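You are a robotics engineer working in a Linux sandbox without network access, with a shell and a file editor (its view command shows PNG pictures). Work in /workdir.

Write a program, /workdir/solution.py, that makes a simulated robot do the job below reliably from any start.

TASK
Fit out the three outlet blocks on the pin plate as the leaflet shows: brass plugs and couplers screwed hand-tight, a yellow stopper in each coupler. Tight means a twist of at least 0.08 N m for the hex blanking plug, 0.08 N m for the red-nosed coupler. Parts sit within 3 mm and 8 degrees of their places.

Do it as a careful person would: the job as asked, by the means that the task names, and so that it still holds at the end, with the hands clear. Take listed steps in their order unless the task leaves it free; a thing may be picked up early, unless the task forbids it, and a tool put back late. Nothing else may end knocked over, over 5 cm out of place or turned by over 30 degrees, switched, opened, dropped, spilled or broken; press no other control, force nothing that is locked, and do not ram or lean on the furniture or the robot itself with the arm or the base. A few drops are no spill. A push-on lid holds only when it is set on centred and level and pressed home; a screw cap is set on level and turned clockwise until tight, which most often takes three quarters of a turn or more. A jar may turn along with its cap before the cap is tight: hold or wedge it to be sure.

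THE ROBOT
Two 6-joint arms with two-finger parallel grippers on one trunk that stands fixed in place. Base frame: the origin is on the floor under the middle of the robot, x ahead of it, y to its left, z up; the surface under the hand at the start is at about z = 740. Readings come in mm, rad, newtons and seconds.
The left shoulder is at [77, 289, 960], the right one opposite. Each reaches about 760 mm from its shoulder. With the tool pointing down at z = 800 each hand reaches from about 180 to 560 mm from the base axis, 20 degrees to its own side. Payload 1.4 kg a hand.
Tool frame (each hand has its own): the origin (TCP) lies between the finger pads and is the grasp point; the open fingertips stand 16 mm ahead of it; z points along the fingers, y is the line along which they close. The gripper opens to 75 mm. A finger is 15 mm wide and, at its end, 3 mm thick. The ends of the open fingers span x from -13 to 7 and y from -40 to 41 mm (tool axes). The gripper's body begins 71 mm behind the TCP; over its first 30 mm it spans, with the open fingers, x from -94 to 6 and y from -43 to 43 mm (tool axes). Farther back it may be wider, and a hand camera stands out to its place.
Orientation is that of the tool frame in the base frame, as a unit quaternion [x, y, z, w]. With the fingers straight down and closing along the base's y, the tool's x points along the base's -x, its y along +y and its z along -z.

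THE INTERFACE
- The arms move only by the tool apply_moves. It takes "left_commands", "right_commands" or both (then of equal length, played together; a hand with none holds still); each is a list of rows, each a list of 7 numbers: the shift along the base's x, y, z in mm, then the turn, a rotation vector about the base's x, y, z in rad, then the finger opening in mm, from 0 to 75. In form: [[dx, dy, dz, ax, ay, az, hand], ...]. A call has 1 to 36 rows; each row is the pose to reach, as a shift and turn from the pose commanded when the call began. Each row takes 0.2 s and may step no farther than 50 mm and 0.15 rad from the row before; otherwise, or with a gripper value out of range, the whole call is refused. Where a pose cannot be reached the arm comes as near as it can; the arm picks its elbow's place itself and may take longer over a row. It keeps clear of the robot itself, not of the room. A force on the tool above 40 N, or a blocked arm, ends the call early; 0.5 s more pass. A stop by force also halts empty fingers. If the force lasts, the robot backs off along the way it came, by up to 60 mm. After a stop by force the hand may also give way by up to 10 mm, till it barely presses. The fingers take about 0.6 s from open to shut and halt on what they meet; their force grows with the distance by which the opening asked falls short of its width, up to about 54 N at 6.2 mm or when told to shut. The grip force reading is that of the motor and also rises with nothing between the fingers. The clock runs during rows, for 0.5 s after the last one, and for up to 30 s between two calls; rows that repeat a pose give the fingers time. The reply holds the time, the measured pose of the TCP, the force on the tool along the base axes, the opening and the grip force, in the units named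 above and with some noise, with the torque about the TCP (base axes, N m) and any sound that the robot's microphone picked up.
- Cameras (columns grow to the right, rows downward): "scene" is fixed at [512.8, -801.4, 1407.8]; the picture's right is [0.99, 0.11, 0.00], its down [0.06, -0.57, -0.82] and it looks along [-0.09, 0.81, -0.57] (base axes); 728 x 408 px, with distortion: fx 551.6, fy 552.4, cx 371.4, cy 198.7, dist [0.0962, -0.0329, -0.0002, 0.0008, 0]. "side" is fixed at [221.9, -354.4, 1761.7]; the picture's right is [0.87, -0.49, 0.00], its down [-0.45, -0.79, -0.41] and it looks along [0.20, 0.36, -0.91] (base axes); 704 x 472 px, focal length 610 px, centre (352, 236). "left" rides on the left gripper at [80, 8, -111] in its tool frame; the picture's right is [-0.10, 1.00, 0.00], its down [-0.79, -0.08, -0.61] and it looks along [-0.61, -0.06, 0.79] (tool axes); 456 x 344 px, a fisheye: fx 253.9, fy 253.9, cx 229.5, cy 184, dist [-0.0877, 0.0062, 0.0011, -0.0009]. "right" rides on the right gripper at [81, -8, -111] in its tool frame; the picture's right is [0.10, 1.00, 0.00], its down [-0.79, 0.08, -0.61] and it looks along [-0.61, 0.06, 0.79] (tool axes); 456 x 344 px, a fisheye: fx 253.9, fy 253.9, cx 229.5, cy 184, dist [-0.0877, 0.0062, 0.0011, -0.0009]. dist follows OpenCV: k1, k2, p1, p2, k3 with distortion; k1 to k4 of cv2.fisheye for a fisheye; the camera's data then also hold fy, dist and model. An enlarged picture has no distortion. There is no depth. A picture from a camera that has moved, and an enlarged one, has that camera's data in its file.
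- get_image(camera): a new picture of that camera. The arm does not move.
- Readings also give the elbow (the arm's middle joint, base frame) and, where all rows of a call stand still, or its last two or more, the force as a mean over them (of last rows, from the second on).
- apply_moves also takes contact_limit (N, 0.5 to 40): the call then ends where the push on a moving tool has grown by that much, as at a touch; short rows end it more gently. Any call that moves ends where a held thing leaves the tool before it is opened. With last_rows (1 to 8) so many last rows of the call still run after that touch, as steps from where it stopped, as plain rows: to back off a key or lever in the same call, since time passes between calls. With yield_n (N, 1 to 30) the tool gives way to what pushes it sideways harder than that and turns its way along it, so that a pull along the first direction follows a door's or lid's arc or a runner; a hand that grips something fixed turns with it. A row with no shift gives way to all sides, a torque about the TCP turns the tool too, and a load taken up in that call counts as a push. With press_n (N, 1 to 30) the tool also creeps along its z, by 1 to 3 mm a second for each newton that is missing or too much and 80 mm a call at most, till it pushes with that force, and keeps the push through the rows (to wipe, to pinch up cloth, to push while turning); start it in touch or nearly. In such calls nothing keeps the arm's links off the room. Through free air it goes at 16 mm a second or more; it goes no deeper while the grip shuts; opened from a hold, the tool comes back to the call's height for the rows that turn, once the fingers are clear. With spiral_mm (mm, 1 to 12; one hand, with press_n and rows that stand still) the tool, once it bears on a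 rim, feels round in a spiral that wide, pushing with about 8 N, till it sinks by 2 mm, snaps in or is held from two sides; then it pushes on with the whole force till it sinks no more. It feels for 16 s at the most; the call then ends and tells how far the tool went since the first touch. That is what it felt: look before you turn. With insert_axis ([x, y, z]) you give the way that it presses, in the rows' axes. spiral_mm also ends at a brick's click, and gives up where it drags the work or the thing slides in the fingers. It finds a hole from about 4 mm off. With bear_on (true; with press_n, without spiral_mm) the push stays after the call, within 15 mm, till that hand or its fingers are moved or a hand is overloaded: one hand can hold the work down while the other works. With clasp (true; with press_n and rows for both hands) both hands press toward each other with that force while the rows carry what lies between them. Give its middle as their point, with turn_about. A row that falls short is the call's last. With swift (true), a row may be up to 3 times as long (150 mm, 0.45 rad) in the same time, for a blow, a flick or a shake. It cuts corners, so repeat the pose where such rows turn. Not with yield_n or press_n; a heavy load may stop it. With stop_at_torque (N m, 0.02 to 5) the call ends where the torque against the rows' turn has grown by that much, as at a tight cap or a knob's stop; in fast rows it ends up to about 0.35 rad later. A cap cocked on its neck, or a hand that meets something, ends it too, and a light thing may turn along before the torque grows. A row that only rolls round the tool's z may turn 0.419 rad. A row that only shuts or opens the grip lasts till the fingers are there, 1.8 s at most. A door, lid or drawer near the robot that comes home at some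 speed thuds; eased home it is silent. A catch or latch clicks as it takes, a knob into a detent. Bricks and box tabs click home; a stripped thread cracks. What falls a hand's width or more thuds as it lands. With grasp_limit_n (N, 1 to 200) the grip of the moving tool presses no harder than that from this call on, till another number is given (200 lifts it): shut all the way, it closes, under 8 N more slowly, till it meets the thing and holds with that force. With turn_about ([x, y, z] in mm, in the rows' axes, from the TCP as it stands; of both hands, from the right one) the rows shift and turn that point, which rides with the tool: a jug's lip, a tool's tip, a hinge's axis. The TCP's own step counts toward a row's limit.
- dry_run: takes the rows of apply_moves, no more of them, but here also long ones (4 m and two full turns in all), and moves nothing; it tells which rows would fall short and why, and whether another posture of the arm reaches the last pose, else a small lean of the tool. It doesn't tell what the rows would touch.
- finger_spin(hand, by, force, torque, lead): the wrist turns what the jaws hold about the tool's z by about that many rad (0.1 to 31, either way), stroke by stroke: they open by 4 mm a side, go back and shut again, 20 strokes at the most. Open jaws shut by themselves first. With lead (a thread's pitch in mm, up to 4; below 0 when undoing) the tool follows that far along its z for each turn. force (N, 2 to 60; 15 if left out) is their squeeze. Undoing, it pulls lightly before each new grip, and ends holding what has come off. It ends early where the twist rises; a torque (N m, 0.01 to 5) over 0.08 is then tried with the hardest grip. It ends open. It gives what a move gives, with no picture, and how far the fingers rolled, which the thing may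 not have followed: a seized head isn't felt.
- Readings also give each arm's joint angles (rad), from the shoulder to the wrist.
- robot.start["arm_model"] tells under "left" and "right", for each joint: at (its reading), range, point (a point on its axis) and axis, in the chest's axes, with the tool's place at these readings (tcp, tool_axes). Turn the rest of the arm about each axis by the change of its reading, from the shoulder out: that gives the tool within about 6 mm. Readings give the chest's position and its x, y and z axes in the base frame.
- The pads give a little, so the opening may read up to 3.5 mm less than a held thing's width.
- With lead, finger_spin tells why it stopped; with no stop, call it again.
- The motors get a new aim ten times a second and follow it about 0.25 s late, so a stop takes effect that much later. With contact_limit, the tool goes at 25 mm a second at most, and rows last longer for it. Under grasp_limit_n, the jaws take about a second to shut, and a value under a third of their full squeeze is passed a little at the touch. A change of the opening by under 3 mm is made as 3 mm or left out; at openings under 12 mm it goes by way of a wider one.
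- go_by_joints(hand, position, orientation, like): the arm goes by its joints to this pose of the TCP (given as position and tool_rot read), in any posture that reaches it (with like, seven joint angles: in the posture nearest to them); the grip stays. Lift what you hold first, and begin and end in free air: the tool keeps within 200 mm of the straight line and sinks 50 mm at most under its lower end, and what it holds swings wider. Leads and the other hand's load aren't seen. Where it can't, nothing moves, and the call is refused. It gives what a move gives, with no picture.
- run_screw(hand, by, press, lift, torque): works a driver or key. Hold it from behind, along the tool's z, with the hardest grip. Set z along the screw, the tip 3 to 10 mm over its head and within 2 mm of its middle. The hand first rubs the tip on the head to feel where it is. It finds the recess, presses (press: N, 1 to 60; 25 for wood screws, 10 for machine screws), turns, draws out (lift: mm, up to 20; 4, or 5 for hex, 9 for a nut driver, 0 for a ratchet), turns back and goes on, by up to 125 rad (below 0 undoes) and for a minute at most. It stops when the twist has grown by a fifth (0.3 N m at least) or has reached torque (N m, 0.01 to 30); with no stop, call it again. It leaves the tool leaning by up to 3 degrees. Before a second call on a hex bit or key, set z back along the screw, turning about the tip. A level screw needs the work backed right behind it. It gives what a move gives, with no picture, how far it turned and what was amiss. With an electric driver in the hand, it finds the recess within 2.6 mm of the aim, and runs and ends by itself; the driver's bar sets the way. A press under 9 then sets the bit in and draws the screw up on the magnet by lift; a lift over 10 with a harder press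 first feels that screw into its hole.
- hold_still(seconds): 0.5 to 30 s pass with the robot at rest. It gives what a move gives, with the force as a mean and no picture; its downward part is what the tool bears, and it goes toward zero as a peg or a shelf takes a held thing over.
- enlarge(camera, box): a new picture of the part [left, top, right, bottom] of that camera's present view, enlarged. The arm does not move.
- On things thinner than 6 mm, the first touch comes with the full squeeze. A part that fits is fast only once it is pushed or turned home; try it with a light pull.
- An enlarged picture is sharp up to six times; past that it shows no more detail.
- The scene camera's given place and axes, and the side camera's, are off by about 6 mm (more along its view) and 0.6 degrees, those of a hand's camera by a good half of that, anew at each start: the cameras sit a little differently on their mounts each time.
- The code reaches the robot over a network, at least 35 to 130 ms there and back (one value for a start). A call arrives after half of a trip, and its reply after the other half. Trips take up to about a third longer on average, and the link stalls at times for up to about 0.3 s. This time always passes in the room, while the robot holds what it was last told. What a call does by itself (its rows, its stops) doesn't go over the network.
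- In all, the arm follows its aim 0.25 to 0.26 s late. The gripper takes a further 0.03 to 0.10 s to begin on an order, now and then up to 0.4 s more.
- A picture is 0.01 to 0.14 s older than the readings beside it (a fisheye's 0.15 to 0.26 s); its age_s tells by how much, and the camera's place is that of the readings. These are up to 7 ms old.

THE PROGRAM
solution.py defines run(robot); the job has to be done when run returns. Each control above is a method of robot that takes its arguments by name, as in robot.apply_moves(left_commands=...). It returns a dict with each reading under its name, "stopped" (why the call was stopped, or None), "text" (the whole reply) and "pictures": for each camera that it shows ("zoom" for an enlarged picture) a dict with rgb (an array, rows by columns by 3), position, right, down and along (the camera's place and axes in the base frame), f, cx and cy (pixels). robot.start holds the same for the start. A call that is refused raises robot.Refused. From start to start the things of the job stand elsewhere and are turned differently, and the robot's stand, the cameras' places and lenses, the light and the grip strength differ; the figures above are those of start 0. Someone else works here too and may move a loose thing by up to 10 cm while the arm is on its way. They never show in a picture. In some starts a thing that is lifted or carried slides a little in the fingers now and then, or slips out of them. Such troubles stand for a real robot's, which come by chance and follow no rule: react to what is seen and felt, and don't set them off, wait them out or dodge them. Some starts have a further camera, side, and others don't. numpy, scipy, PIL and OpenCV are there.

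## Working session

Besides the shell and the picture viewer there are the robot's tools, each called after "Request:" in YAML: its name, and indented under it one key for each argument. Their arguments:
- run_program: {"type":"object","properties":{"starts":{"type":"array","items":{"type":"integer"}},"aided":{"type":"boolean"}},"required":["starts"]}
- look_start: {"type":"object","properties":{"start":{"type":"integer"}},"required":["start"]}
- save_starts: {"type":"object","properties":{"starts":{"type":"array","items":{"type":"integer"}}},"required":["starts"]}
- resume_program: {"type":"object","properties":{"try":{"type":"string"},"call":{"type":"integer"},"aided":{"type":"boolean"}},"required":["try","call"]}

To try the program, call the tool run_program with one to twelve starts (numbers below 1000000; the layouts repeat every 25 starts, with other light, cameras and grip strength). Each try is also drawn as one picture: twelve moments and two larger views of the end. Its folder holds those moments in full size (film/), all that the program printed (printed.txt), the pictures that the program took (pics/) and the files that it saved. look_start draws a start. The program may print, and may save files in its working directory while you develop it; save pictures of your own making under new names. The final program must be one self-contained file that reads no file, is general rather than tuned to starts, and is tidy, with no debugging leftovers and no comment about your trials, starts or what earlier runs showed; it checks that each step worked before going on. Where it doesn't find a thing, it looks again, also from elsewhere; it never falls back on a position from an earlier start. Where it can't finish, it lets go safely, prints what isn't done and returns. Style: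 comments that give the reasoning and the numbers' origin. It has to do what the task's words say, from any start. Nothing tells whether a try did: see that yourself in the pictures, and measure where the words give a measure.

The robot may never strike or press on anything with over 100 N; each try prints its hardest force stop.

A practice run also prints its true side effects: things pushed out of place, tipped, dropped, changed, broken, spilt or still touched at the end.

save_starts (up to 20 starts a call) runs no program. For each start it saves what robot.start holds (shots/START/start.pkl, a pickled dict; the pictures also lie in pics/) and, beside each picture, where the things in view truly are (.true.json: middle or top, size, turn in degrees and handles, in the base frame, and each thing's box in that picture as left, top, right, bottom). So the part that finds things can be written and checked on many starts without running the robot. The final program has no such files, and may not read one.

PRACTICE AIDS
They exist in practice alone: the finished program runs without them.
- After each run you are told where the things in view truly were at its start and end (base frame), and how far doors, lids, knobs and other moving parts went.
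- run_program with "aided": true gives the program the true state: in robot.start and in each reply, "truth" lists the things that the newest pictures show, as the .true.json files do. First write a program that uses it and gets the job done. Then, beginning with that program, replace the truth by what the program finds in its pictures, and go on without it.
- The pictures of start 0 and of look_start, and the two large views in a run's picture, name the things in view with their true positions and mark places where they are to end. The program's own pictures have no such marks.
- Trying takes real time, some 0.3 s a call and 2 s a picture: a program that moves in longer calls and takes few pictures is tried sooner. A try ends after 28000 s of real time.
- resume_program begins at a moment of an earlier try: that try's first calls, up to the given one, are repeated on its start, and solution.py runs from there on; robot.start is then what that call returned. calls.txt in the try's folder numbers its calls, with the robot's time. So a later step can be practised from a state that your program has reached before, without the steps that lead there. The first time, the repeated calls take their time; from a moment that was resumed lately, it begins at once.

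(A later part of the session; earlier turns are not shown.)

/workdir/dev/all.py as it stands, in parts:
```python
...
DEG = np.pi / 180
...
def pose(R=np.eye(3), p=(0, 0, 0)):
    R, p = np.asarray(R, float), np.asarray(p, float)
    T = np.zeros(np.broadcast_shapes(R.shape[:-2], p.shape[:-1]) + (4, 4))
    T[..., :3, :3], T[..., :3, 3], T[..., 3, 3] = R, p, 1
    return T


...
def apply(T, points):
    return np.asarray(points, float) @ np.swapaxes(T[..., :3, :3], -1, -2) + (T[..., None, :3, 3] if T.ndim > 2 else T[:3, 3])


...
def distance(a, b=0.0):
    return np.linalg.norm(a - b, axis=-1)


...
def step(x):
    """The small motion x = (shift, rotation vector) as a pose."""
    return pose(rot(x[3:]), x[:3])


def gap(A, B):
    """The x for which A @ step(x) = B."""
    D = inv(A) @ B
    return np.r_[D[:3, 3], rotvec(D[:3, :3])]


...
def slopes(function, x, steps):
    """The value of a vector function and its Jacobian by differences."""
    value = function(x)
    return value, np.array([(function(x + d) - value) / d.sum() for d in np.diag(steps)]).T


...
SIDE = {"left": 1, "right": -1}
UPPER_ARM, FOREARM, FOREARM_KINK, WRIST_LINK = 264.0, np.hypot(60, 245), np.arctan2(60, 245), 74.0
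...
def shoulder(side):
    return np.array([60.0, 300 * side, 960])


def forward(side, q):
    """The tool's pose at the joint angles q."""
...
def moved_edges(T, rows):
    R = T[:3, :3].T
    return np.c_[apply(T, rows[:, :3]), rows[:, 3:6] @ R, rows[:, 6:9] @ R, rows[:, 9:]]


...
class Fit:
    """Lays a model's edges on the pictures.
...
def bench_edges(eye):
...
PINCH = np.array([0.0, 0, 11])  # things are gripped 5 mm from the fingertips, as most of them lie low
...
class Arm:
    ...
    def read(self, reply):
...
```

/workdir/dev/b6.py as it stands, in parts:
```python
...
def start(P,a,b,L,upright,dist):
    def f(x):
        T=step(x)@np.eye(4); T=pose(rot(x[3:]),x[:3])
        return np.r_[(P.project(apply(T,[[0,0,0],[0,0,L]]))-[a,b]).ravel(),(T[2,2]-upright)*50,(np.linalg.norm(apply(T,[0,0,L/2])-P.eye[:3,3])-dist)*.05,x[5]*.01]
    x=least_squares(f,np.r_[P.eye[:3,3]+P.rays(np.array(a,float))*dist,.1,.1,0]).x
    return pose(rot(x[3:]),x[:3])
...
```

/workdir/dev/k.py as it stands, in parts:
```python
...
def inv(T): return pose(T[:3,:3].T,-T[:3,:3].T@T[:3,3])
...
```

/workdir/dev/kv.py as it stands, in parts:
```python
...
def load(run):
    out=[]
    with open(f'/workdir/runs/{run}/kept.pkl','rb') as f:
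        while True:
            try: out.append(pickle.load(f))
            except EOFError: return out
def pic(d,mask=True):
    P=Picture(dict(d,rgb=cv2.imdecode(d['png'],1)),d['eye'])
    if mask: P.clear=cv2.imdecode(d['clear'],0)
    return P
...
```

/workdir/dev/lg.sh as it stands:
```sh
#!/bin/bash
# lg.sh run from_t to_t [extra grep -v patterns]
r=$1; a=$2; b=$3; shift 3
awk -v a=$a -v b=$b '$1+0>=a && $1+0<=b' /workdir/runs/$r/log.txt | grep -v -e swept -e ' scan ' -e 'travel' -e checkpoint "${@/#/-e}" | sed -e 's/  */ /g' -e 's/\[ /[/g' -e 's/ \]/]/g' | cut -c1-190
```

View /tmp/kv.png

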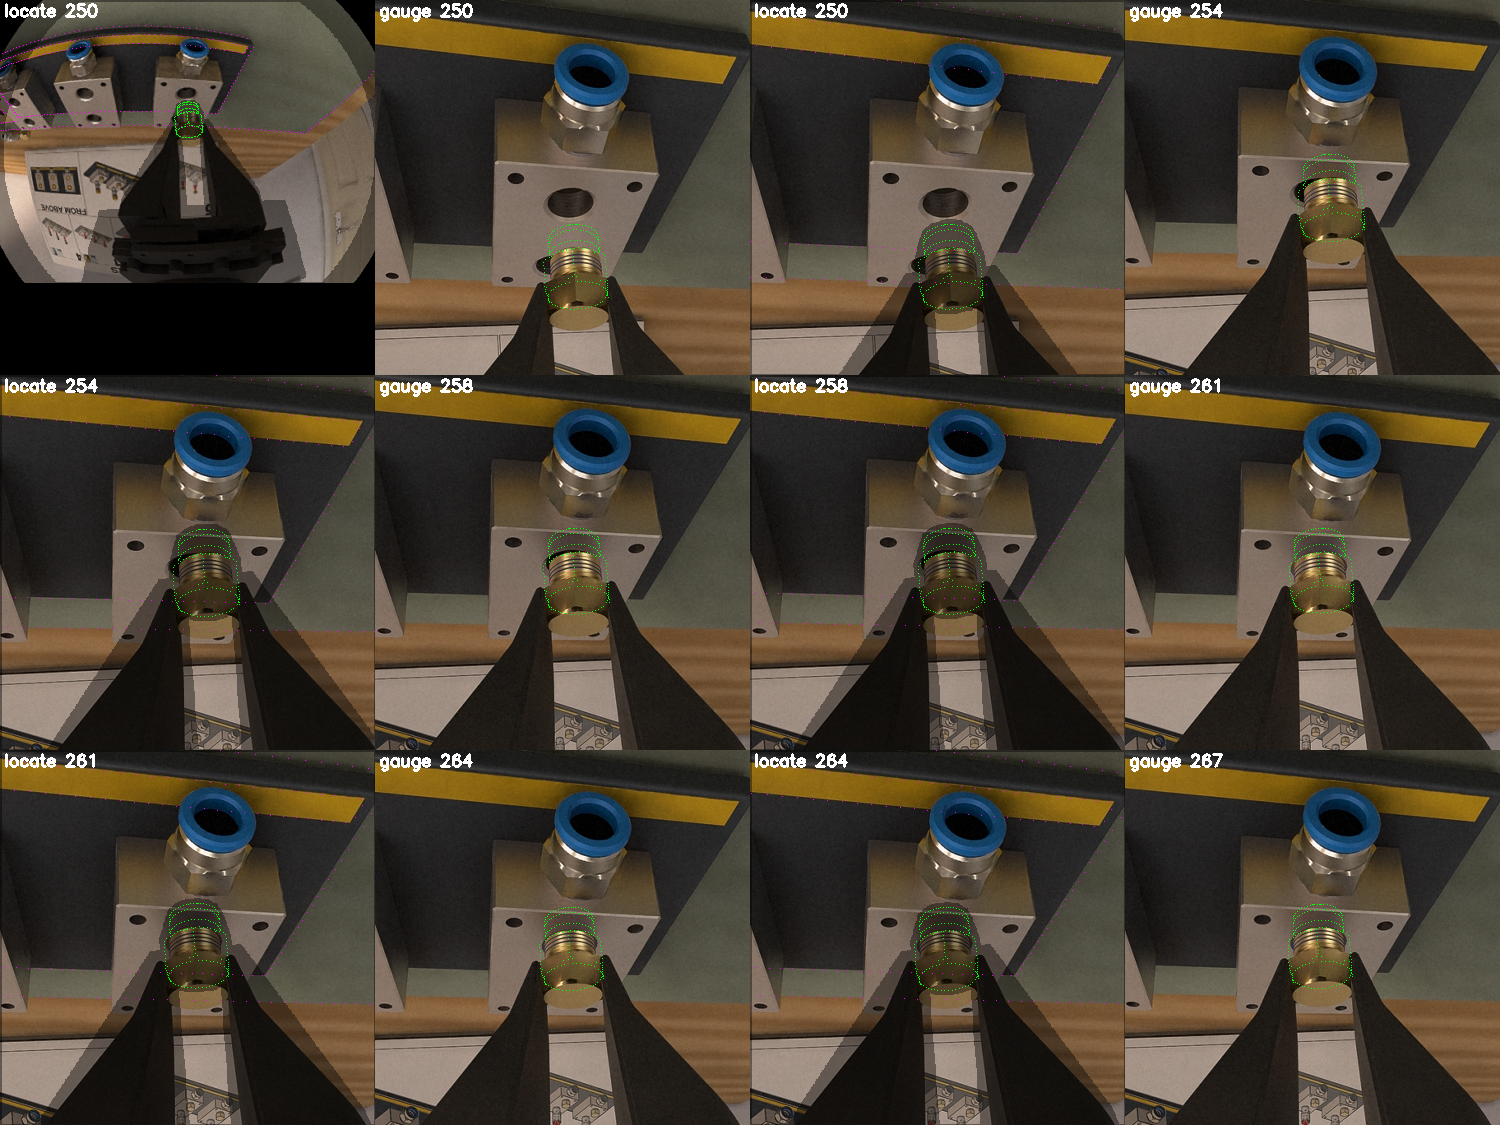

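```bash
cd /workdir && awk '$1>=387 && $1<=403' runs/026_start25/log.txt | cut -c1-200; grep -n -E "^ *[0-9]+" runs/026_start25/calls.txt | awk -F'[ :]+' '{print}' | grep -E " (39[0-9]|40[0-3])\.[0-9]" | cut -c1-200 | head; head -3 runs/026_start25/calls.txt;  dev/lg.sh 026_start30 173 440 locate gauge '!!' | head -70
```

```text
 387     stroke 8 True [  0. 120.] height 0.51 [0.1 0.  0.6] w 18.00 T [-0.2  0.9  1.6] lag [-0.   1.3  0.   0.6  0.6 -0.8]
 398       !! stopped in row 3 (left hand): the torque grew by the amount asked; the commanded pose is now the measured one []
 398     stroke 9 False [0.  4.7] height 0.49 [2.8 1.4 1.6] w 18.30 T [ 0.1 -0.2  0.5] lag [ 0.1  0.1 -0.1  0.1  0.   0.1]
 401       !! stopped in row 9 (left hand): the held thing left the tool; the commanded pose is now the measured one []
 401 TROUBLE the fingers have no proper hold of the plug
271:271 395.0 s apply_moves
272:272 397.0 s apply_moves
273:273 398.2 s apply_moves
274:274 401.7 s apply_moves
275:275 403.0 s apply_moves
1 1.4 s apply_moves
2 3.1 s apply_moves
3 3.2 s get_image
 175 again [0.42, 0.42] plug at [0.1 -175.3 763.2] tilt 0 dir 29 | true plug off [0.1 -0.3 0.2] yaw -90 tilt 0 moved [0.6 -0.2 -0.6]
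 175 take cost 0.36 yaw -61 lean 15 cant -0 pinch [-0. 0. 17.9] axis [-0.3 0. -1.]
 178 again [0.43] plug at [0.1 -175.3 763.5] tilt 0 dir 30 | true plug off [0.1 -0.3 0.5] yaw -90 tilt 0 moved [-0. 0. 0.3]
 181 at grasp [0.2 -0.7 1.7]
 181 final look 0.42 thing off in tool [1.1 2.1 1.6] plug at [0.1 -175.4 763.3] tilt 0 dir 30 | true plug off [0.1 -0.4 0.3] yaw -90 tilt 0
 187 release cost 0.76 True
 187 fit the plug of the left outlet left yaw 60 lean 15 cant -1
 199 register [-0.6 -0.1 12.5] tilt [-0.1 -0.3] yaw 150.77
 203 register [-0.2 -0.1 -2.8] tilt [-0.1 -0.3] yaw 149.99
 208 stroke 0 True [0. 120.] height 4.06 [0.3 2.1 3.5] w 18.40 T [0.5 -1.1 0.5] lag [0.2 1.2 0.4 -0.4 -0.5 -0.4]
 220 stroke 1 True [0. 120.] height 3.61 [-0.2 2. 4.4] w 18.40 T [-0.4 0.5 0.6] lag [0. 1.7 -0.3 0.8 -0.5 -0.5]
 233 stroke 2 True [0. 120.] height 3.17 [-0.6 1.2 3.] w 18.40 T [0. -1.7 0.3] lag [-0.1 1.5 -0.2 0.7 -0.5 -0.5]
 246 stroke 3 True [0. 120.] height 2.73 [-0.5 1.8 3.8] w 18.40 T [-0.2 0.9 0.] lag [0. 1.7 -0.2 0.6 -0.3 -0.4]
 259 stroke 4 True [0. 120.] height 2.28 [-0.6 2.2 2.9] w 18.40 T [-0.5 0. 0.4] lag [0. 1.6 -0.2 0.6 -0.4 -0.3]
 272 stroke 5 True [0. 120.] height 1.84 [-0.8 2.1 2.2] w 18.40 T [-0.1 0. 0.1] lag [0. 1.5 -0.1 0.3 -0.4 -0.2]
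 285 stroke 6 True [0. 120.] height 1.40 [0.5 1.6 2.9] w 18.40 T [-0.3 -0.1 0.4] lag [0. 1.7 -0.3 0.8 -0.3 -0.6]
 300 stroke 7 True [0. 120.] height 0.95 [-0.3 1.1 1.9] w 18.40 T [0.1 -1.2 0.4] lag [-0.1 1.6 -0.2 0.6 -0.4 -0.5]
 316 stroke 8 True [0. 120.] height 0.51 [0.8 0.7 1.7] w 18.40 T [0.2 -0.9 1.5] lag [-0. 1.6 -0.1 0.9 -0.4 -1.1]
 325 stroke 9 False [0. 3.2] height 0.50 [0.1 1.3 1.5] w 18.40 T [0.9 0.8 -0.1] lag [0.1 0.1 -0.2 0.1 0.1 0.1]
 326 stroke 10 False [3.2 3.8] height 0.50 [-0.4 0.6 1.5] w 18.70 T [0.8 0.1 0.2] lag [0.1 0.1 -0.2 0.1 0.1 0.1]
 326 register [-0.8 -1.3 -5.9] tilt [-0.8 -0.] yaw 147.40
 326 home? [-0.8 -1.3 1.6]
 334 fitted 0.30 plug at [29.8 85. 793.] tilt 0 dir 150 | true plug off [-0.2 -1. 1.] yaw 28 tilt 0
 334 SLOT 4 the plug of the middle outlet
 334 pick left cost 5.71 plug at [182.5 -62.8 751.4] tilt 1 dir 33 | true plug off [0.5 3.2 0.4] yaw 33 tilt 0 yaw -72 lean 50 cant 0 pinch [0. 0. 17.1] axis [-0.8 0. -0.6]
 343 again [0.2, 0.07] plug at [173.4 -91.7 752.9] tilt 0 dir 32 | true plug off [-8.6 -25.7 1.9] yaw 33 tilt 0 moved [-9. -28.9 1.5]
 343 pick right cost 39.43 plug at [173.4 -91.7 752.9] tilt 0 dir 32 | true plug off [-8.6 -25.7 1.9] yaw 33 tilt 0 yaw 32 lean 45 cant -0 pinch [-0. 0. 17.3] axis [-0.7 0. -0.7]
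 356 again [0.37, 0.37] plug at [183.2 -65.8 751.1] tilt 1 dir 33 | true plug off [1.2 0.2 0.1] yaw 33 tilt 0 moved [9.7 25.8 -1.9]
 356 pick left cost 5.26 plug at [183.2 -65.8 751.1] tilt 1 dir 33 | true plug off [1.2 0.2 0.1] yaw 33 tilt 0 yaw -12 lean 35 cant 0 pinch [0. -0. 17.5] axis [-0.6 0. -0.8]
 370 again [0.06, 0.09] plug at [197.1 -71. 752.9] tilt 0 dir -1 | true plug off [15.1 -5. 1.9] yaw 33 tilt 0 moved [13.9 -5.1 1.9]
 370 TROUBLE a plug is no longer where it was
 376 search over, missing [] deck [165. -196.1 826.9 158.8 203.8 825.3]
 376 pick right cost 8.98 plug at [157.8 -311.9 762.3] tilt 88 dir -6 | true plug off [-23.2 -6.9 13.3] yaw -97 tilt 90 yaw -6 lean 47 cant 15 pinch [0. 0. 13.7] axis [-0.7 0. 0.7]
 388 again [0.42, 0.42] plug at [186.3 -305.5 750.6] tilt 89 dir -7 | true plug off [5.3 -0.5 1.6] yaw -97 tilt 90 moved [28.5 6.4 -11.7]
 388 pick right cost 2570.55 plug at [186.3 -305.5 750.6] tilt 89 dir -7 | true plug off [5.3 -0.5 1.6] yaw -97 tilt 90 yaw -7 lean 31 cant -0 pinch [0. 0. 14.3] axis [-0.9 0. 0.5]
 391 again [0.48, 0.48] plug at [182.7 -306.1 751.5] tilt 89 dir -7 | true plug off [1.7 -1.1 2.5] yaw -97 tilt 90 moved [-3.6 -0.6 0.9]
 391 take cost 1924.59 yaw -7 lean 31 cant -0 pinch [0. 0. 14.3] axis [-0.9 0. 0.5]
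 391 TROUBLE there is no room to grip a plug
 394 pick right cost 15.38 plug at [178.2 -86.2 752.6] tilt 5 dir 30 | true plug off [-3.8 -20.2 1.6] yaw 33 tilt 0 yaw 29 lean 45 cant -0 pinch [-0. 0. 17.3] axis [-0.7 0. -0.7]
 398 again [0.08, 0.11] plug at [179.5 -70.2 753.1] tilt 1 dir 20 | true plug off [-2.5 -4.2 2.1] yaw 33 tilt 0 moved [1.2 16. 0.4]
 398 TROUBLE a plug is no longer where it was
 401 search over, missing [] deck [164.6 -195.5 828. 159. 204.4 826.8]
 401 pick right cost 1924.59 plug at [182.7 -306.1 751.5] tilt 89 dir -7 | true plug off [1.7 -1.1 2.5] yaw -97 tilt 90 yaw -7 lean 31 cant -0 pinch [0. 0. 14.3] axis [-0.9 0. 0.5]
 403 TROUBLE a place to be looked at is out of view
 404 pick right cost 1924.59 plug at [182.7 -306.1 751.5] tilt 89 dir -7 | true plug off [1.7 -1.1 2.5] yaw -97 tilt 90 yaw -7 lean 31 cant -0 pinch [0. 0. 14.3] axis [-0.9 0. 0.5]
 407 TROUBLE a place to be looked at is out of view
 408 pick right cost 1924.59 plug at [182.7 -306.1 751.5] tilt 89 dir -7 | true plug off [1.7 -1.1 2.5] yaw -97 tilt 90 yaw -7 lean 31 cant -0 pinch [0. 0. 14.3] axis [-0.9 0. 0.5]
 410 TROUBLE a place to be looked at is out of view
 411 pick right cost 1924.59 plug at [182.7 -306.1 751.5] tilt 89 dir -7 | true plug off [1.7 -1.1 2.5] yaw -97 tilt 90 yaw -7 lean 31 cant -0 pinch [0. 0. 14.3] axis [-0.9 0. 0.5]
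 413 TROUBLE a place to be looked at is out of view
 414 pick right cost 1924.59 plug at [182.7 -306.1 751.5] tilt 89 dir -7 | true plug off [1.7 -1.1 2.5] yaw -97 tilt 90 yaw -7 lean 31 cant -0 pinch [0. 0. 14.3] axis [-0.9 0. 0.5]
 417 TROUBLE a place to be looked at is out of view
 418 pick right cost 1924.59 plug at [182.7 -306.1 751.5] tilt 89 dir -7 | true plug off [1.7 -1.1 2.5] yaw -97 tilt 90 yaw -7 lean 31 cant -0 pinch [0. 0. 14.3] axis [-0.9 0. 0.5]
 420 TROUBLE a place to be looked at is out of view
 421 pick right cost 1924.58 plug at [182.7 -306.1 751.5] tilt 89 dir -7 | true plug off [1.7 -1.1 2.5] yaw -97 tilt 90 yaw -7 lean 31 cant -0 pinch [0. 0. 14.3] axis [-0.9 0. 0.5]
 423 TROUBLE a place to be looked at is out of view
 424 pick right cost 1924.58 plug at [182.7 -306.1 751.5] tilt 89 dir -7 | true plug off [1.7 -1.1 2.5] yaw -97 tilt 90 yaw -7 lean 31 cant -0 pinch [0. 0. 14.3] axis [-0.9 0. 0.5]
 427 TROUBLE a place to be looked at is out of view
 428 pick right cost 1924.59 plug at [182.7 -306.1 751.5] tilt 89 dir -7 | true plug off [1.7 -1.1 2.5] yaw -97 tilt 90 yaw -7 lean 31 cant -0 pinch [0. 0. 14.3] axis [-0.9 0. 0.5]
 430 TROUBLE a place to be looked at is out of view
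 431 pick right cost 1924.59 plug at [182.7 -306.1 751.5] tilt 89 dir -7 | true plug off [1.7 -1.1 2.5] yaw -97 tilt 90 yaw -7 lean 31 cant -0 pinch [0. 0. 14.3] axis [-0.9 0. 0.5]
 434 TROUBLE a place to be looked at is out of view
 435 pick right cost 1924.59 plug at [182.7 -306.1 751.5] tilt 89 dir -7 | true plug off [1.7 -1.1 2.5] yaw -97 tilt 90 yaw -7 lean 31 cant -0 pinch [0. 0. 14.3] axis [-0.9 0. 0.5]
 437 TROUBLE a place to be looked at is out of view
 440 END
```

```bash
cd /workdir && grep -e leaflet -e have -e 'search over' runs/026_start30/log.txt | cut -c1-150; python3 dev/kv.py 026_start30 343 398 again
```

```text
  51   search over, missing [] deck [ 159.  -196.3  821.5  152.1  203.7  817.9]
  51   leaflet 40.25 [234. -20. 740.] -6.00
  51   have 0.50 coupler at [-134.7 -240.1  760.7] tilt 89 dir -68 | true coupler off [-0.7 -1.1 -1.3] yaw 23 tilt 91
  51   have 0.75 stopper at [-41.1 -58.2 761.4] tilt 2 dir 3 | true stopper off [-0.1  0.8  0.4] yaw 108 tilt 0
  51   have 0.78 stopper at [ -90.7 -137.2  761.8] tilt 1 dir -5 | true stopper off [-0.7 -0.2  0.8] yaw -103 tilt 0
  51   have 0.37 plug at [  -0.5 -175.1  763.8] tilt 1 dir 30 | true plug off [-0.5 -0.1  0.8] yaw -90 tilt 0
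  51   have 0.74 stopper at [ -85.8 -285.5  761.8] tilt 1 dir -2 | true stopper off [-0.8 -0.5  0.8] yaw -90 tilt 0
  51   have 0.55 coupler at [ 174.  -236.5  749.8] tilt 92 dir 118 | true coupler off [ 1.  -0.5 -0.2] yaw -151 tilt 91
  51   have 0.57 coupler at [ 150.1 -105.7  761.2] tilt 91 dir -64 | true coupler off [ 2.1  0.3 -0.8] yaw 25 tilt 90
  51   have 0.49 plug at [ 181.8 -306.1  749.6] tilt 89 dir -7 | true plug off [ 0.8 -1.1  0.6] yaw -97 tilt 90
  51   have 0.74 block at [ 72.3 199.8 766.4] tilt 1 dir 0 | true block off [-0.7 -0.2  1.4] yaw 0 tilt 0
  51   have 0.36 stopper at [-12.5 113.3 772.1] tilt 85 dir 0 | true block off [117.5 -29.7   7.1] yaw 21 tilt 0
  51   have 0.83 block at [ 73.1 286.4 764.7] tilt 1 dir -0 | true block off [ 0.1 -0.6 -0.3] yaw 0 tilt 0
  51   have 0.55 block at [-132.1  142.9  763.2] tilt 1 dir 21 | true block off [-2.1 -0.1 -1.8] yaw 21 tilt 0
  51   have 0.28 plug at [182.5 -62.8 751.4] tilt 1 dir 33 | true plug off [0.5 3.2 0.4] yaw 33 tilt 0
 376   search over, missing [] deck [ 165.  -196.1  826.9  158.8  203.8  825.3]
 401   search over, missing [] deck [ 164.6 -195.5  828.   159.   204.4  826.8]
6 [('again', 343), ('again', 356), ('again', 370), ('again', 388), ('again', 391), ('again', 398)]
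```

View /tmp/kv.png

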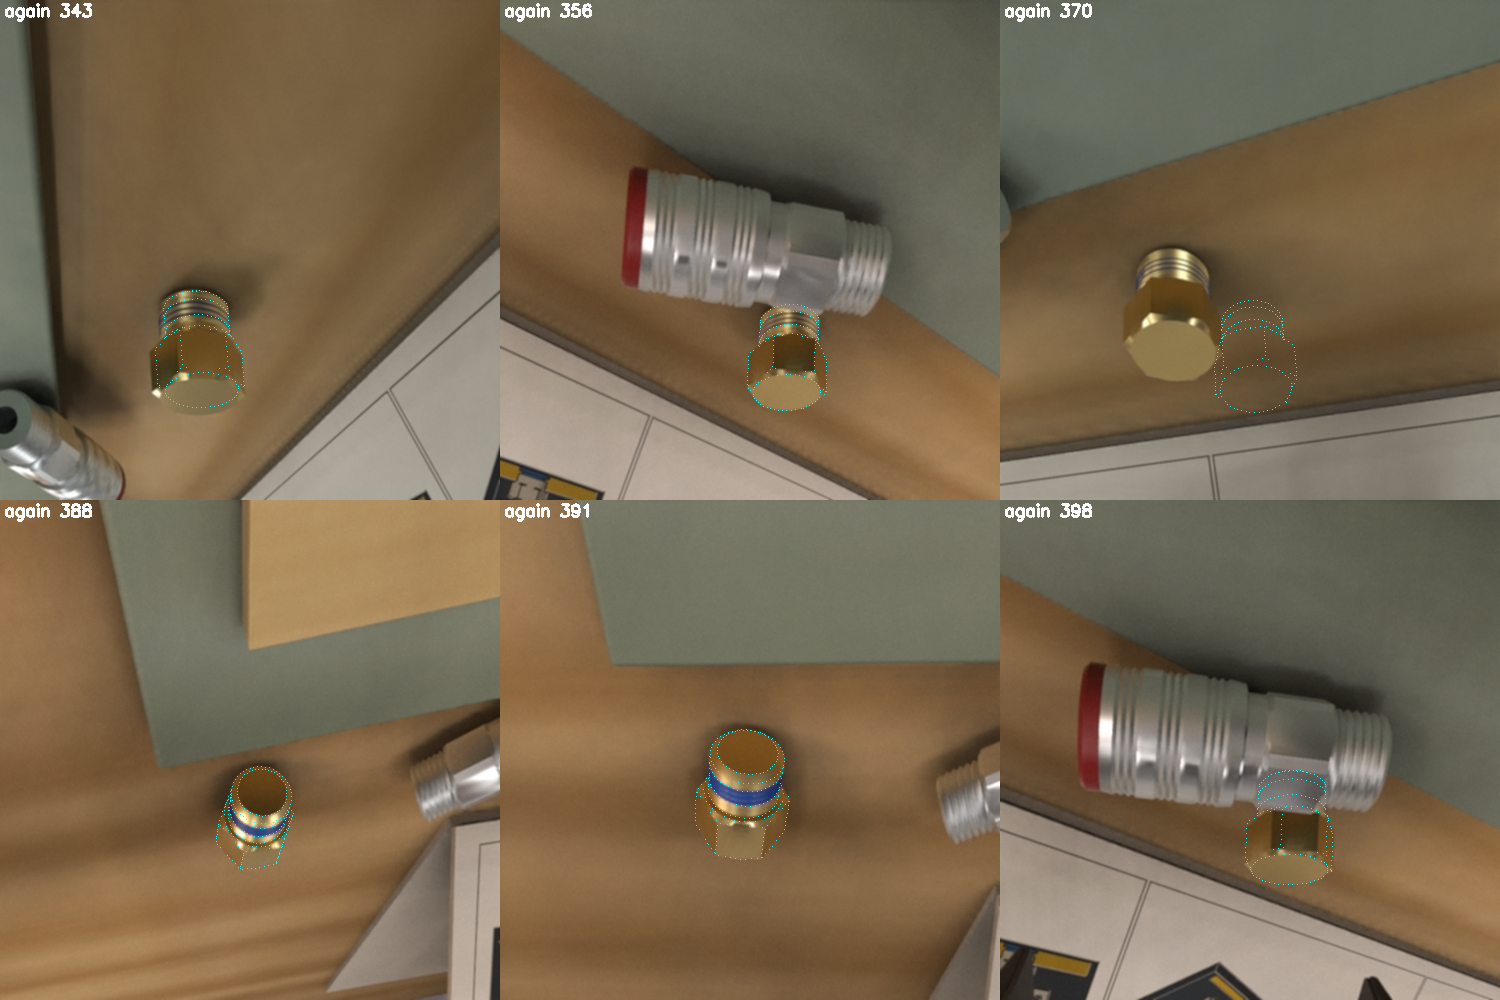

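```bash
cd /workdir && awk '$1>=334 && $1<=398' runs/026_start30/log.txt | grep -e locate -e swept | cut -c1-150; python3 dev/kv.py 026_start30 343 398 locate
```

```text
 334       locate left True 527 0.94 surprise 4.31 moved [-1.1 -1.8  0.2]
 343       swept left q [ 14.  73.  32.  46.  49. -50.] short [-0.1  0.4 -1.2  1.1  0.1  0.4] t 343.30
 343       locate left False 38 0.10 surprise 1.37 moved [0. 0. 0.]
 349       swept left q [-33.   2.  98.  81.  90. -33.] short [ 0.3 -0.2  0.5 -0.6  0.  -0.1] t 349.90
 356       swept right q [30. 68. 42. 27. 87.  2.] short [ 0.5 -1.3  2.6 -1.   0.7  0.1] t 356.80
 356       locate right True 258 0.72 surprise 3.95 moved [ 0.8 -2.9 -3.3]
 364       swept right q [-32.   2.  98.  80.  90. -32.] short [-0.3 -0.2  0.3  0.4  0.4 -0.4] t 364.20
 370       swept left q [23. 72. 28. 49. 96.  6.] short [ 0.3 -1.1  1.6 -0.8  0.   0. ] t 370.30
 370       locate left False 4 0.05 surprise 2.08 moved [0. 0. 0.]
 383       swept left q [-33.   1.  98.  80.  90. -33.] short [ 0.2  0.2  0.4 -0.5  0.1  0. ] t 383.40
 388       swept right q [ 9. 39. 99. -6. 90. 24.] short [ 0.2 -0.5  0.5  0.4 -0.3 -0. ] t 388.70
 388       locate right False 38 1.00 surprise 1.85 moved [0. 0. 0.]
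 391       swept right q [14. 65. 42. 46. 99. 21.] short [ 0.2 -1.1  2.3 -0.8 -0.1  0. ] t 391.50
 391       locate right False 28 1.00 surprise 1.27 moved [0. 0. 0.]
 398       swept right q [31. 75. 33. 29. 90.  4.] short [ 0.4 -5.5  4.8  0.2  0.2  0.4] t 398.90
 398       locate right True 176 0.58 surprise 4.03 moved [ 0.2 -2.2 -2.6]
6 [('locate', 343), ('locate', 356), ('locate', 370), ('locate', 388), ('locate', 391), ('locate', 398)]
```

View /tmp/kv.png

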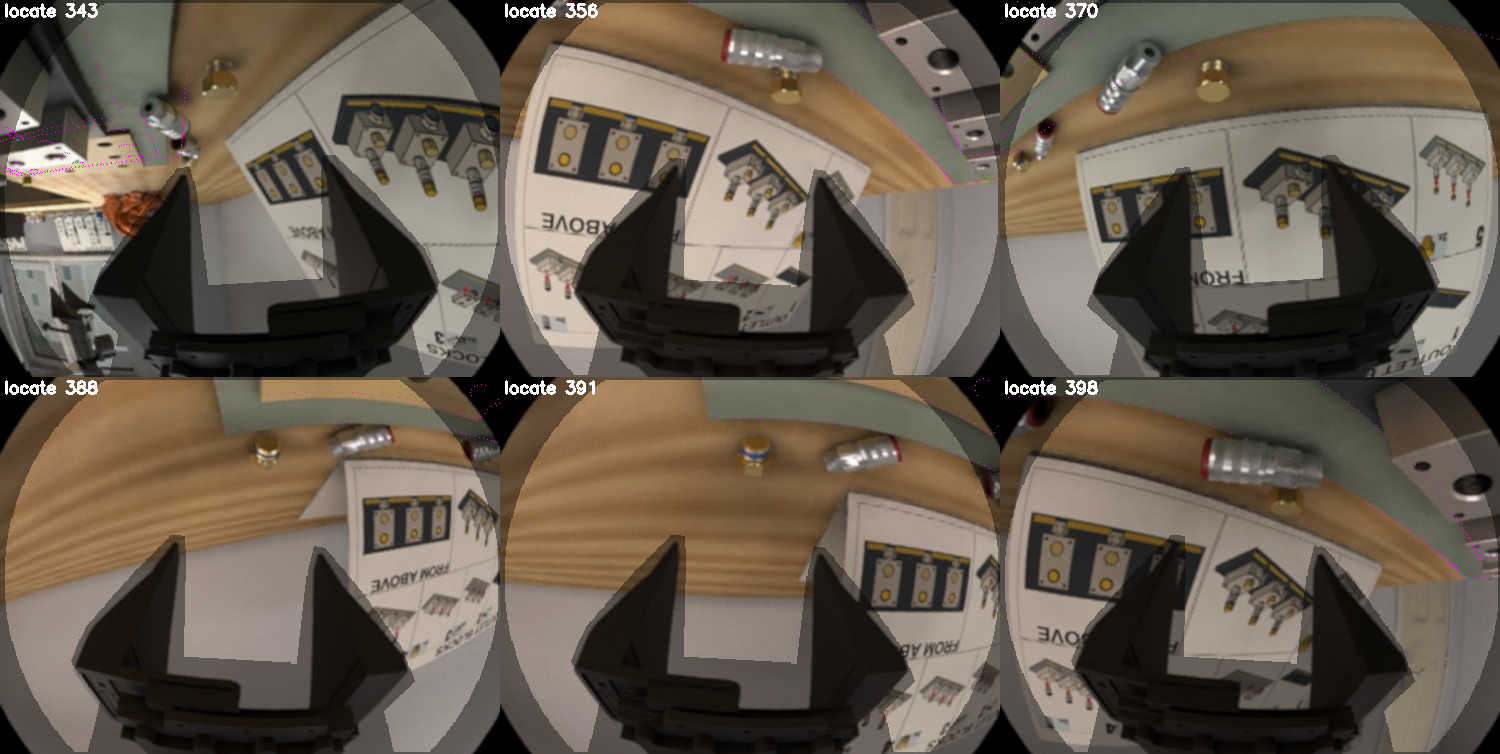

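```bash
cd /workdir && cat > dev/k2.py <<'E'
exec(open('/workdir/dev/kv.py').read().split("if __name__")[0])
from scipy.optimize import least_squares
def refit(d):
    P=pic(d); eye=P.eye; P.eye=np.eye(4); best=None
    for sc,re in ((1,(6,4,3)),(3,(18,10,6,4,3)),(8,(30,24,18,12,8,5,3,3))):
        F=Fit([P],lambda p: moved_edges(inv(eye),bench_edges(apply(eye,p))),np.eye(4),np.diag(np.r_[[3*sc]*3,[.5*sc*DEG]*3]),re)
        if best is None or F.count>best.count*1.1: best=F
    return eye@inv(best.pose),best
if __name__=='__main__':
    out={}
    for run in sys.argv[1:]:
        for d in load(run):
            if d['tag']=='locate' and d.get('model')=='fisheye':
                e,F=refit(d)
                out.setdefault((run,d['hand']),[]).append(dict(t=d['t'],q=d['q'],eye=e,spread=F.spread,count=F.count,share=F.share,mount=d['mount'],cargo=d['cargo'],est=d['eye'],board=d['board']))
    pickle.dump(out,open('/tmp/k2.pkl','wb'))
    for k,v in out.items(): print(k,len(v))
E
python3 dev/k2.py 025_start25 025_start30 025_start35 026_start25 026_start30 026_start35; sed -n 1,60p dev/k.py | cut -c1-200; python3 - <<'E'
import pickle,numpy as np
np.set_printoptions(precision=1,suppress=True,linewidth=200)
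s=pickle.load(open('/workdir/shots/0/start.pkl','rb'))
print(s['arm_model']['left'])
E
```

```text
('025_start25', 'left') 31
('025_start25', 'right') 5
('025_start30', 'left') 34
('025_start30', 'right') 4
('025_start35', 'left') 104
('025_start35', 'right') 4
('026_start25', 'left') 78
('026_start25', 'right') 20
('026_start30', 'left') 42
('026_start30', 'right') 19
('026_start35', 'left') 59
('026_start35', 'right') 16
import numpy as np
from scipy.spatial.transform import Rotation
def rot(v): return Rotation.from_rotvec(v).as_matrix()
def rotvec(R): return Rotation.from_matrix(R).as_rotvec()
def pose(R,p):
    T=np.eye(4);T[:3,:3]=R;T[:3,3]=p;return T
def inv(T): return pose(T[:3,:3].T,-T[:3,:3].T@T[:3,3])
SIDE={'left':1.,'right':-1.}
def joints(hand):
    s=SIDE[hand]
    P=np.array([[60,300*s,919],[80,300*s,960],[80,300*s,1224],[20,300*s,1469],[20,300*s,1543],[20,300*s,1543.]])
    A=np.array([[0,0,-s],[0,1,0],[0,1,0],[0,1,0],[-s,0,0],[0,1,0.]])
    T=pose(np.array([[1,0,0],[0,0,-s],[0,s,0.]]),[64,133.7*s,1543])
    return P,A,T
def fk(hand,q,full=False):
    P,A,T0=joints(hand);T=np.eye(4);ax=[]
    for p,a,x in zip(P,A,q):
        ax.append((T[:3,:3]@p+T[:3,3],T[:3,:3]@a))
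        R=rot(a*x);T=T@pose(R,p-R@p)
    return (T@T0,ax) if full else T@T0
LO=np.array([-2.583,-1.536,0.30,-1.536,0.035,-2.059]);HI=np.array([3.019,2.059,3.054,1.536,3.107,2.059])
def ik(hand,T):
    s=SIDE[hand];R=T[:3,:3]
    w=T[:3,3]-44*R[:,0]-166.3*R[:,2]-[60,300*s,960]
    az=np.arctan2(w[1],w[0]);r=np.hypot(w[0],w[1])
    L=rot([0,0,-az])@R
    z=L[:,2]
    q6=np.arccos(np.clip(-s*z[1],-1,1));pitch=np.arctan2(z[0],z[2])%(2*np.pi)
    u=r-20-74*np.sin(pitch);h=w[2]-74*np.cos(pitch)
    f=np.hypot(60,245);d=np.hypot(u,h)
    c=(d*d-264**2-f*f)/(2*264*f)
    e=np.arccos(np.clip(c,-1,1))
    q2=np.arctan2(u,h)-np.arctan2(f*np.sin(e),264+f*np.cos(e));q4=e+np.arctan2(60,245)
    M=rot([0,pitch,0])@rot([-s*q6,0,0])@np.array([[1,0,0],[0,0,-s],[0,s,0.]])
    M=M.T@L
    q7=-s*np.arctan2(M[1,0],M[0,0])
    return np.array([-s*az,q2,q4,pitch-q2-q4,q6,q7]),264+f-d
DOWN=np.diag([-1.,1,-1])
def tool(yaw=0,lean=0,side=0):
    return rot([0,0,yaw])@rot([0,-lean,0])@rot([side,0,0])@DOWN
def ok(hand,T,m=0.08):
    q,sl=ik(hand,T);return sl>5 and np.all(q>LO+m) and np.all(q<HI-m)
if __name__=='__main__':
    np.set_printoptions(precision=3,suppress=True,linewidth=150)
    import pickle
    for s in (0,3):
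      d=pickle.load(open(f'shots/{s}/start.pkl','rb'))
      for h in SIDE:
        T=pose(Rotation.from_quat(d[h+'_tool_rot']).as_matrix(),d[h+'_position'])
        print(ik(h,T),d[h+'_joint angles'],fk(h,ik(h,T)[0])[:3,3]-T[:3,3])
    for h in SIDE:
        T=pose(tool(.5,.4,.3),[400,50,800]);print(np.abs(fk(h,ik(h,T)[0])-T).max())
    for lean in (0,10,15,20,25,30):
      for p in ([515,0,835],[515,-35,835],[475,0,805],[465,0,835]):
        ys=[y for y in range(-180,180,3) if ok('right',pose(tool(np.radians(y),np.radians(lean)),p))]
        print(lean,p,(min(ys),max(ys),len(ys)*3) if ys else None)
{'at': [0.57544, 0.32725, 0.0, 1.48039, 1.32959, 1.56469, 0.57072], 'range': [[-2.58309, 3.01942], [-1.53589, 2.05949], [0.0, 0.0], [0.03491, 3.05433], [-1.53589, 1.53589], [0.03491, 3.10669], [-2.05949, 2.05949]], 'point': [[60.0, 300.0, -40.9], [76.8, 289.1, 0.0], [76.8, 289.1, 0.0], [148.0, 242.9, 250.0], [359.6, 105.6, 250.8], [393.0, 84.0, 177.0], [359.9, 105.2, 141.5]], 'axis': [[0.0, 0.0, -1.0], [0.5442, 0.8389, 0.0], [0.0, 0.0, 0.0], [0.5442, 0.8389, 0.0], [0.5442, 0.8389, 0.0], [0.8389, -0.5442, 0.0044], [-0.0004, 0.0076, 1.0]], 'slides': [False, False, False, False, False, False, False], 'tcp': [315.9, 104.4, 10.5], 'tool_axes': [[-1.0, 0.0048, -0.0004], [0.0048, 1.0, -0.0076], [0.0004, -0.0076, -1.0]]}
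```

```bash
cd /workdir && cat > dev/k3.py <<'E'
exec(open('/workdir/dev/lib.py').read())
from scipy.optimize import least_squares
D=pickle.load(open('/tmp/k2.pkl','rb'))
def energy(side,q,load=0):
    a=np.cumsum(q[1:4])-[0,FOREARM_KINK,0]; h=np.cumsum(np.cos(a)*[264,FOREARM,74]); T=forward(side,q)
    return 9.81e-3*(0.9*h[0]*.6+1.0*(h[0]+h[1])/2+.4*h[1]+.4*h[2]+.9*apply(T,[-30,0,-105])[2])+load*1e-3*T[2,3]
def torque(side,q,load=0): return slopes(lambda q:np.array([energy(side,q,load)]),q,np.full(6,1e-5))[1][0]
MODELS={'base':[], 'cam':['cam'],'sag':['sag'],'sag+cam':['sag','cam'],'sag+cam+play':['sag','cam','play'],'sag+cam+scale':['sag','cam','scale'],'sag+cam+sin':['sag','cam','sin'],'all':['sag','cam','play','scale']}
def run(key,name,verbose=False):
    V=[v for v in D[key] if v['count']>60 and v['share']>.55]; side=SIDE[key[1]]; on=MODELS[name]
    Q=np.array([v['q'] for v in V]); TQ=np.array([torque(side,v['q'],2.6*(v['cargo']=='block')) for v in V]); base=pose(p=-V[0]['board']); piv=pose(p=shoulder(side))
    sd=np.r_[np.array([2,3,4,4,3,3])*DEG,10,10,10,[.5*DEG]*3, np.r_[[1.5]*3,[.5*DEG]*3]*('cam' in on), np.array([0,.3,.3,1.5,1.5,1.5])*DEG*('sag' in on), np.full(6,.3*DEG)*('play' in on), np.full(6,.02)*('scale' in on),np.full(12,1*DEG)*('sin' in on)]
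    W=[np.linalg.inv(np.linalg.cholesky(2*v['spread']+np.diag(np.r_[[1.]*3,[.25*DEG]*3]**2))) for v in V]
    def eyes(u):
        x=u*sd; q=Q+x[:6]-TQ*x[18:24]-np.tanh(TQ/.1)*x[24:30]+(Q-Q.mean(0))*x[30:36]+np.sin(Q)*x[36:42]+np.cos(Q)*x[42:48]
        return base@piv@step(x[6:12])@inv(piv)@forward(side,q)@V[-1]['mount']@step(x[12:18])
    def res(u): return np.r_[np.concatenate([w@gap(e,v['eye']) for w,e,v in zip(W,eyes(u),V)]),u]
    r=least_squares(res,np.zeros(len(sd)),loss='soft_l1',f_scale=2,max_nfev=12); x=r.x*sd
    pin=apply(inv(V[-1]['mount']),PINCH); err=np.array([apply(v['eye'],pin)-apply(e,pin) for e,v in zip(eyes(r.x),V)])
    print(key,name.ljust(14),len(V),'cost %.0f'%r.cost,'pinch rms',err.std(0).round(1),'max %.1f'%distance(err).max())
    if verbose: print('    off',np.degrees(x[:6]).round(1),'foot',x[6:9].round(1),np.degrees(x[9:12]).round(1),'cam',x[12:15].round(1),np.degrees(x[15:18]).round(1),'sag',np.degrees(x[18:24]).round(2),'play',np.degrees(x[24:30]).round(2),'scale',x[30:36].round(3))
if __name__=='__main__':
  for key in [('026_start25','left'),('026_start30','left'),('026_start35','left'),('026_start30','right'),('026_start35','right')]:
    for name in MODELS: run(key,name,name in('all',))
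E
time python3 dev/k3.py
```

```text
('026_start25', 'left') base           69 cost 117 pinch rms [0.9 1.4 1.3] max 7.7
('026_start25', 'left') cam            69 cost 104 pinch rms [0.9 1.3 1.2] max 7.4
('026_start25', 'left') sag            69 cost 111 pinch rms [1.  1.3 1.2] max 7.6
('026_start25', 'left') sag+cam        69 cost 100 pinch rms [0.9 1.3 1.2] max 7.3
('026_start25', 'left') sag+cam+play   69 cost 99 pinch rms [0.9 1.3 1.1] max 7.1
('026_start25', 'left') sag+cam+scale  69 cost 93 pinch rms [0.9 1.2 1.1] max 6.9
('026_start25', 'left') sag+cam+sin    69 cost 92 pinch rms [0.8 1.2 1.1] max 6.9
('026_start25', 'left') all            69 cost 92 pinch rms [0.9 1.2 1.1] max 6.7
    off [ 0.3  0.1 -0.3  0.5  1.   2.7] foot [ 0.1  0.6 -3.3] [-0.1 -0.7 -0. ] cam [ 0.1  0.6 -1.8] [-0.2  0.2  0. ] sag [ 0.    0.05 -0.01  0.22  0.56 -0.07] play [-0.    0.   -0.   -0.16 -0.08 -0.03] scale [-0.01 -0.01 -0.   -0.    0.   -0.  ]
('026_start30', 'left') base           38 cost 159 pinch rms [1.7 2.1 2. ] max 10.4
('026_start30', 'left') cam            38 cost 151 pinch rms [1.6 1.9 1.9] max 9.6
('026_start30', 'left') sag            38 cost 149 pinch rms [1.6 1.9 1.8] max 10.0
('026_start30', 'left') sag+cam        38 cost 142 pinch rms [1.5 1.8 1.8] max 9.0
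('026_start30', 'left') sag+cam+play   38 cost 141 pinch rms [1.5 1.7 1.8] max 9.0
('026_start30', 'left') sag+cam+scale  38 cost 132 pinch rms [1.5 1.7 1.7] max 8.0
('026_start30', 'left') sag+cam+sin    38 cost 130 pinch rms [1.5 1.7 1.6] max 7.7
('026_start30', 'left') all            38 cost 131 pinch rms [1.5 1.7 1.7] max 8.0
    off [ 0.2 -0.2  1.5 -4.3  0.1  3.7] foot [-13.7   3.7   0.2] [ 0.1 -0.8 -0. ] cam [ 0.4  0.1 -1.3] [ 0.   0.1 -0.1] sag [-0.    0.02 -0.07  0.93 -0.45 -0.02] play [-0.   -0.    0.01 -0.19  0.07 -0.01] scale [-0.01  0.01 -0.    0.   -0.01 -0.  ]
('026_start35', 'left') base           51 cost 132 pinch rms [0.8 1.8 1.3] max 5.4
('026_start35', 'left') cam            51 cost 118 pinch rms [0.7 1.6 1.2] max 4.8
('026_start35', 'left') sag            51 cost 118 pinch rms [0.6 1.6 1.2] max 5.1
('026_start35', 'left') sag+cam        51 cost 108 pinch rms [0.6 1.5 1.2] max 4.7
('026_start35', 'left') sag+cam+play   51 cost 108 pinch rms [0.6 1.5 1.2] max 4.7
('026_start35', 'left') sag+cam+scale  51 cost 97 pinch rms [0.8 1.3 1.1] max 4.4
('026_start35', 'left') sag+cam+sin    51 cost 93 pinch rms [0.7 1.3 1.1] max 4.1
('026_start35', 'left') all            51 cost 97 pinch rms [0.8 1.3 1.1] max 4.4
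    off [-0.5 -0.1 -0.3  2.1 -2.  -1.1] foot [ 6.3  1.1 -0. ] [ 0.4 -0.4  0. ] cam [ 0.  -1.1  0.8] [-0.3  0.1  0.1] sag [-0.    0.06 -0.04  0.57  0.12  0.06] play [ 0.   -0.   -0.   -0.02 -0.04  0.02] scale [-0.01 -0.01 -0.   -0.01 -0.   -0.  ]
('026_start30', 'right') base           5 cost 13 pinch rms [1.3 1.5 0.9] max 2.9
('026_start30', 'right') cam            5 cost 7 pinch rms [0.7 1.2 0.5] max 2.0
('026_start30', 'right') sag            5 cost 6 pinch rms [0.7 1.4 0.4] max 2.9
('026_start30', 'right') sag+cam        5 cost 5 pinch rms [0.6 1.3 0.4] max 2.5
('026_start30', 'right') sag+cam+play   5 cost 4 pinch rms [0.5 1.3 0.4] max 2.5
('026_start30', 'right') sag+cam+scale  5 cost 3 pinch rms [0.5 1.1 0.3] max 2.2
('026_start30', 'right') sag+cam+sin    5 cost 3 pinch rms [0.5 1.1 0.3] max 2.2
('026_start30', 'right') all            5 cost 3 pinch rms [0.5 1.1 0.3] max 2.2
    off [ 0.3 -1.1  0.1 -0.5  1.5 -2.5] foot [-3.5  3.  -5.8] [-0.1 -0.1  0. ] cam [ 0.3 -0.6 -0.4] [-0.1  0.  -0.1] sag [-0.    0.03 -0.03  0.33  0.52  0.01] play [ 0.   -0.01  0.    0.02  0.09  0.  ] scale [-0.01  0.01 -0.   -0.   -0.01  0.01]
('026_start35', 'right') base           15 cost 55 pinch rms [1.5 2.2 1.2] max 5.5
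('026_start35', 'right') cam            15 cost 46 pinch rms [1.3 1.5 1.1] max 4.8
('026_start35', 'right') sag            15 cost 36 pinch rms [1.3 1.3 0.9] max 4.8
('026_start35', 'right') sag+cam        15 cost 29 pinch rms [1.2 1.2 0.8] max 4.3
('026_start35', 'right') sag+cam+play   15 cost 29 pinch rms [1.2 1.2 0.8] max 4.3
('026_start35', 'right') sag+cam+scale  15 cost 28 pinch rms [1.2 1.2 0.8] max 4.3
('026_start35', 'right') sag+cam+sin    15 cost 28 pinch rms [1.2 1.1 0.8] max 4.1
('026_start35', 'right') all            15 cost 28 pinch rms [1.2 1.2 0.8] max 4.3
    off [ 0.5 -0.2  1.7  2.2  0.9  0.2] foot [13.7  0.9 -2.2] [-0.1 -0.8  0. ] cam [ 0.1  0.4 -1.3] [-0.2 -0.3 -0.2] sag [ 0.    0.   -0.05  0.7   0.45  0.06] play [-0.   -0.    0.01  0.06 -0.04  0.03] scale [ 0.    0.01  0.    0.   -0.01 -0.  ]
real	0m33.814s
user	0m57.040s
sys	0m0.127s
```

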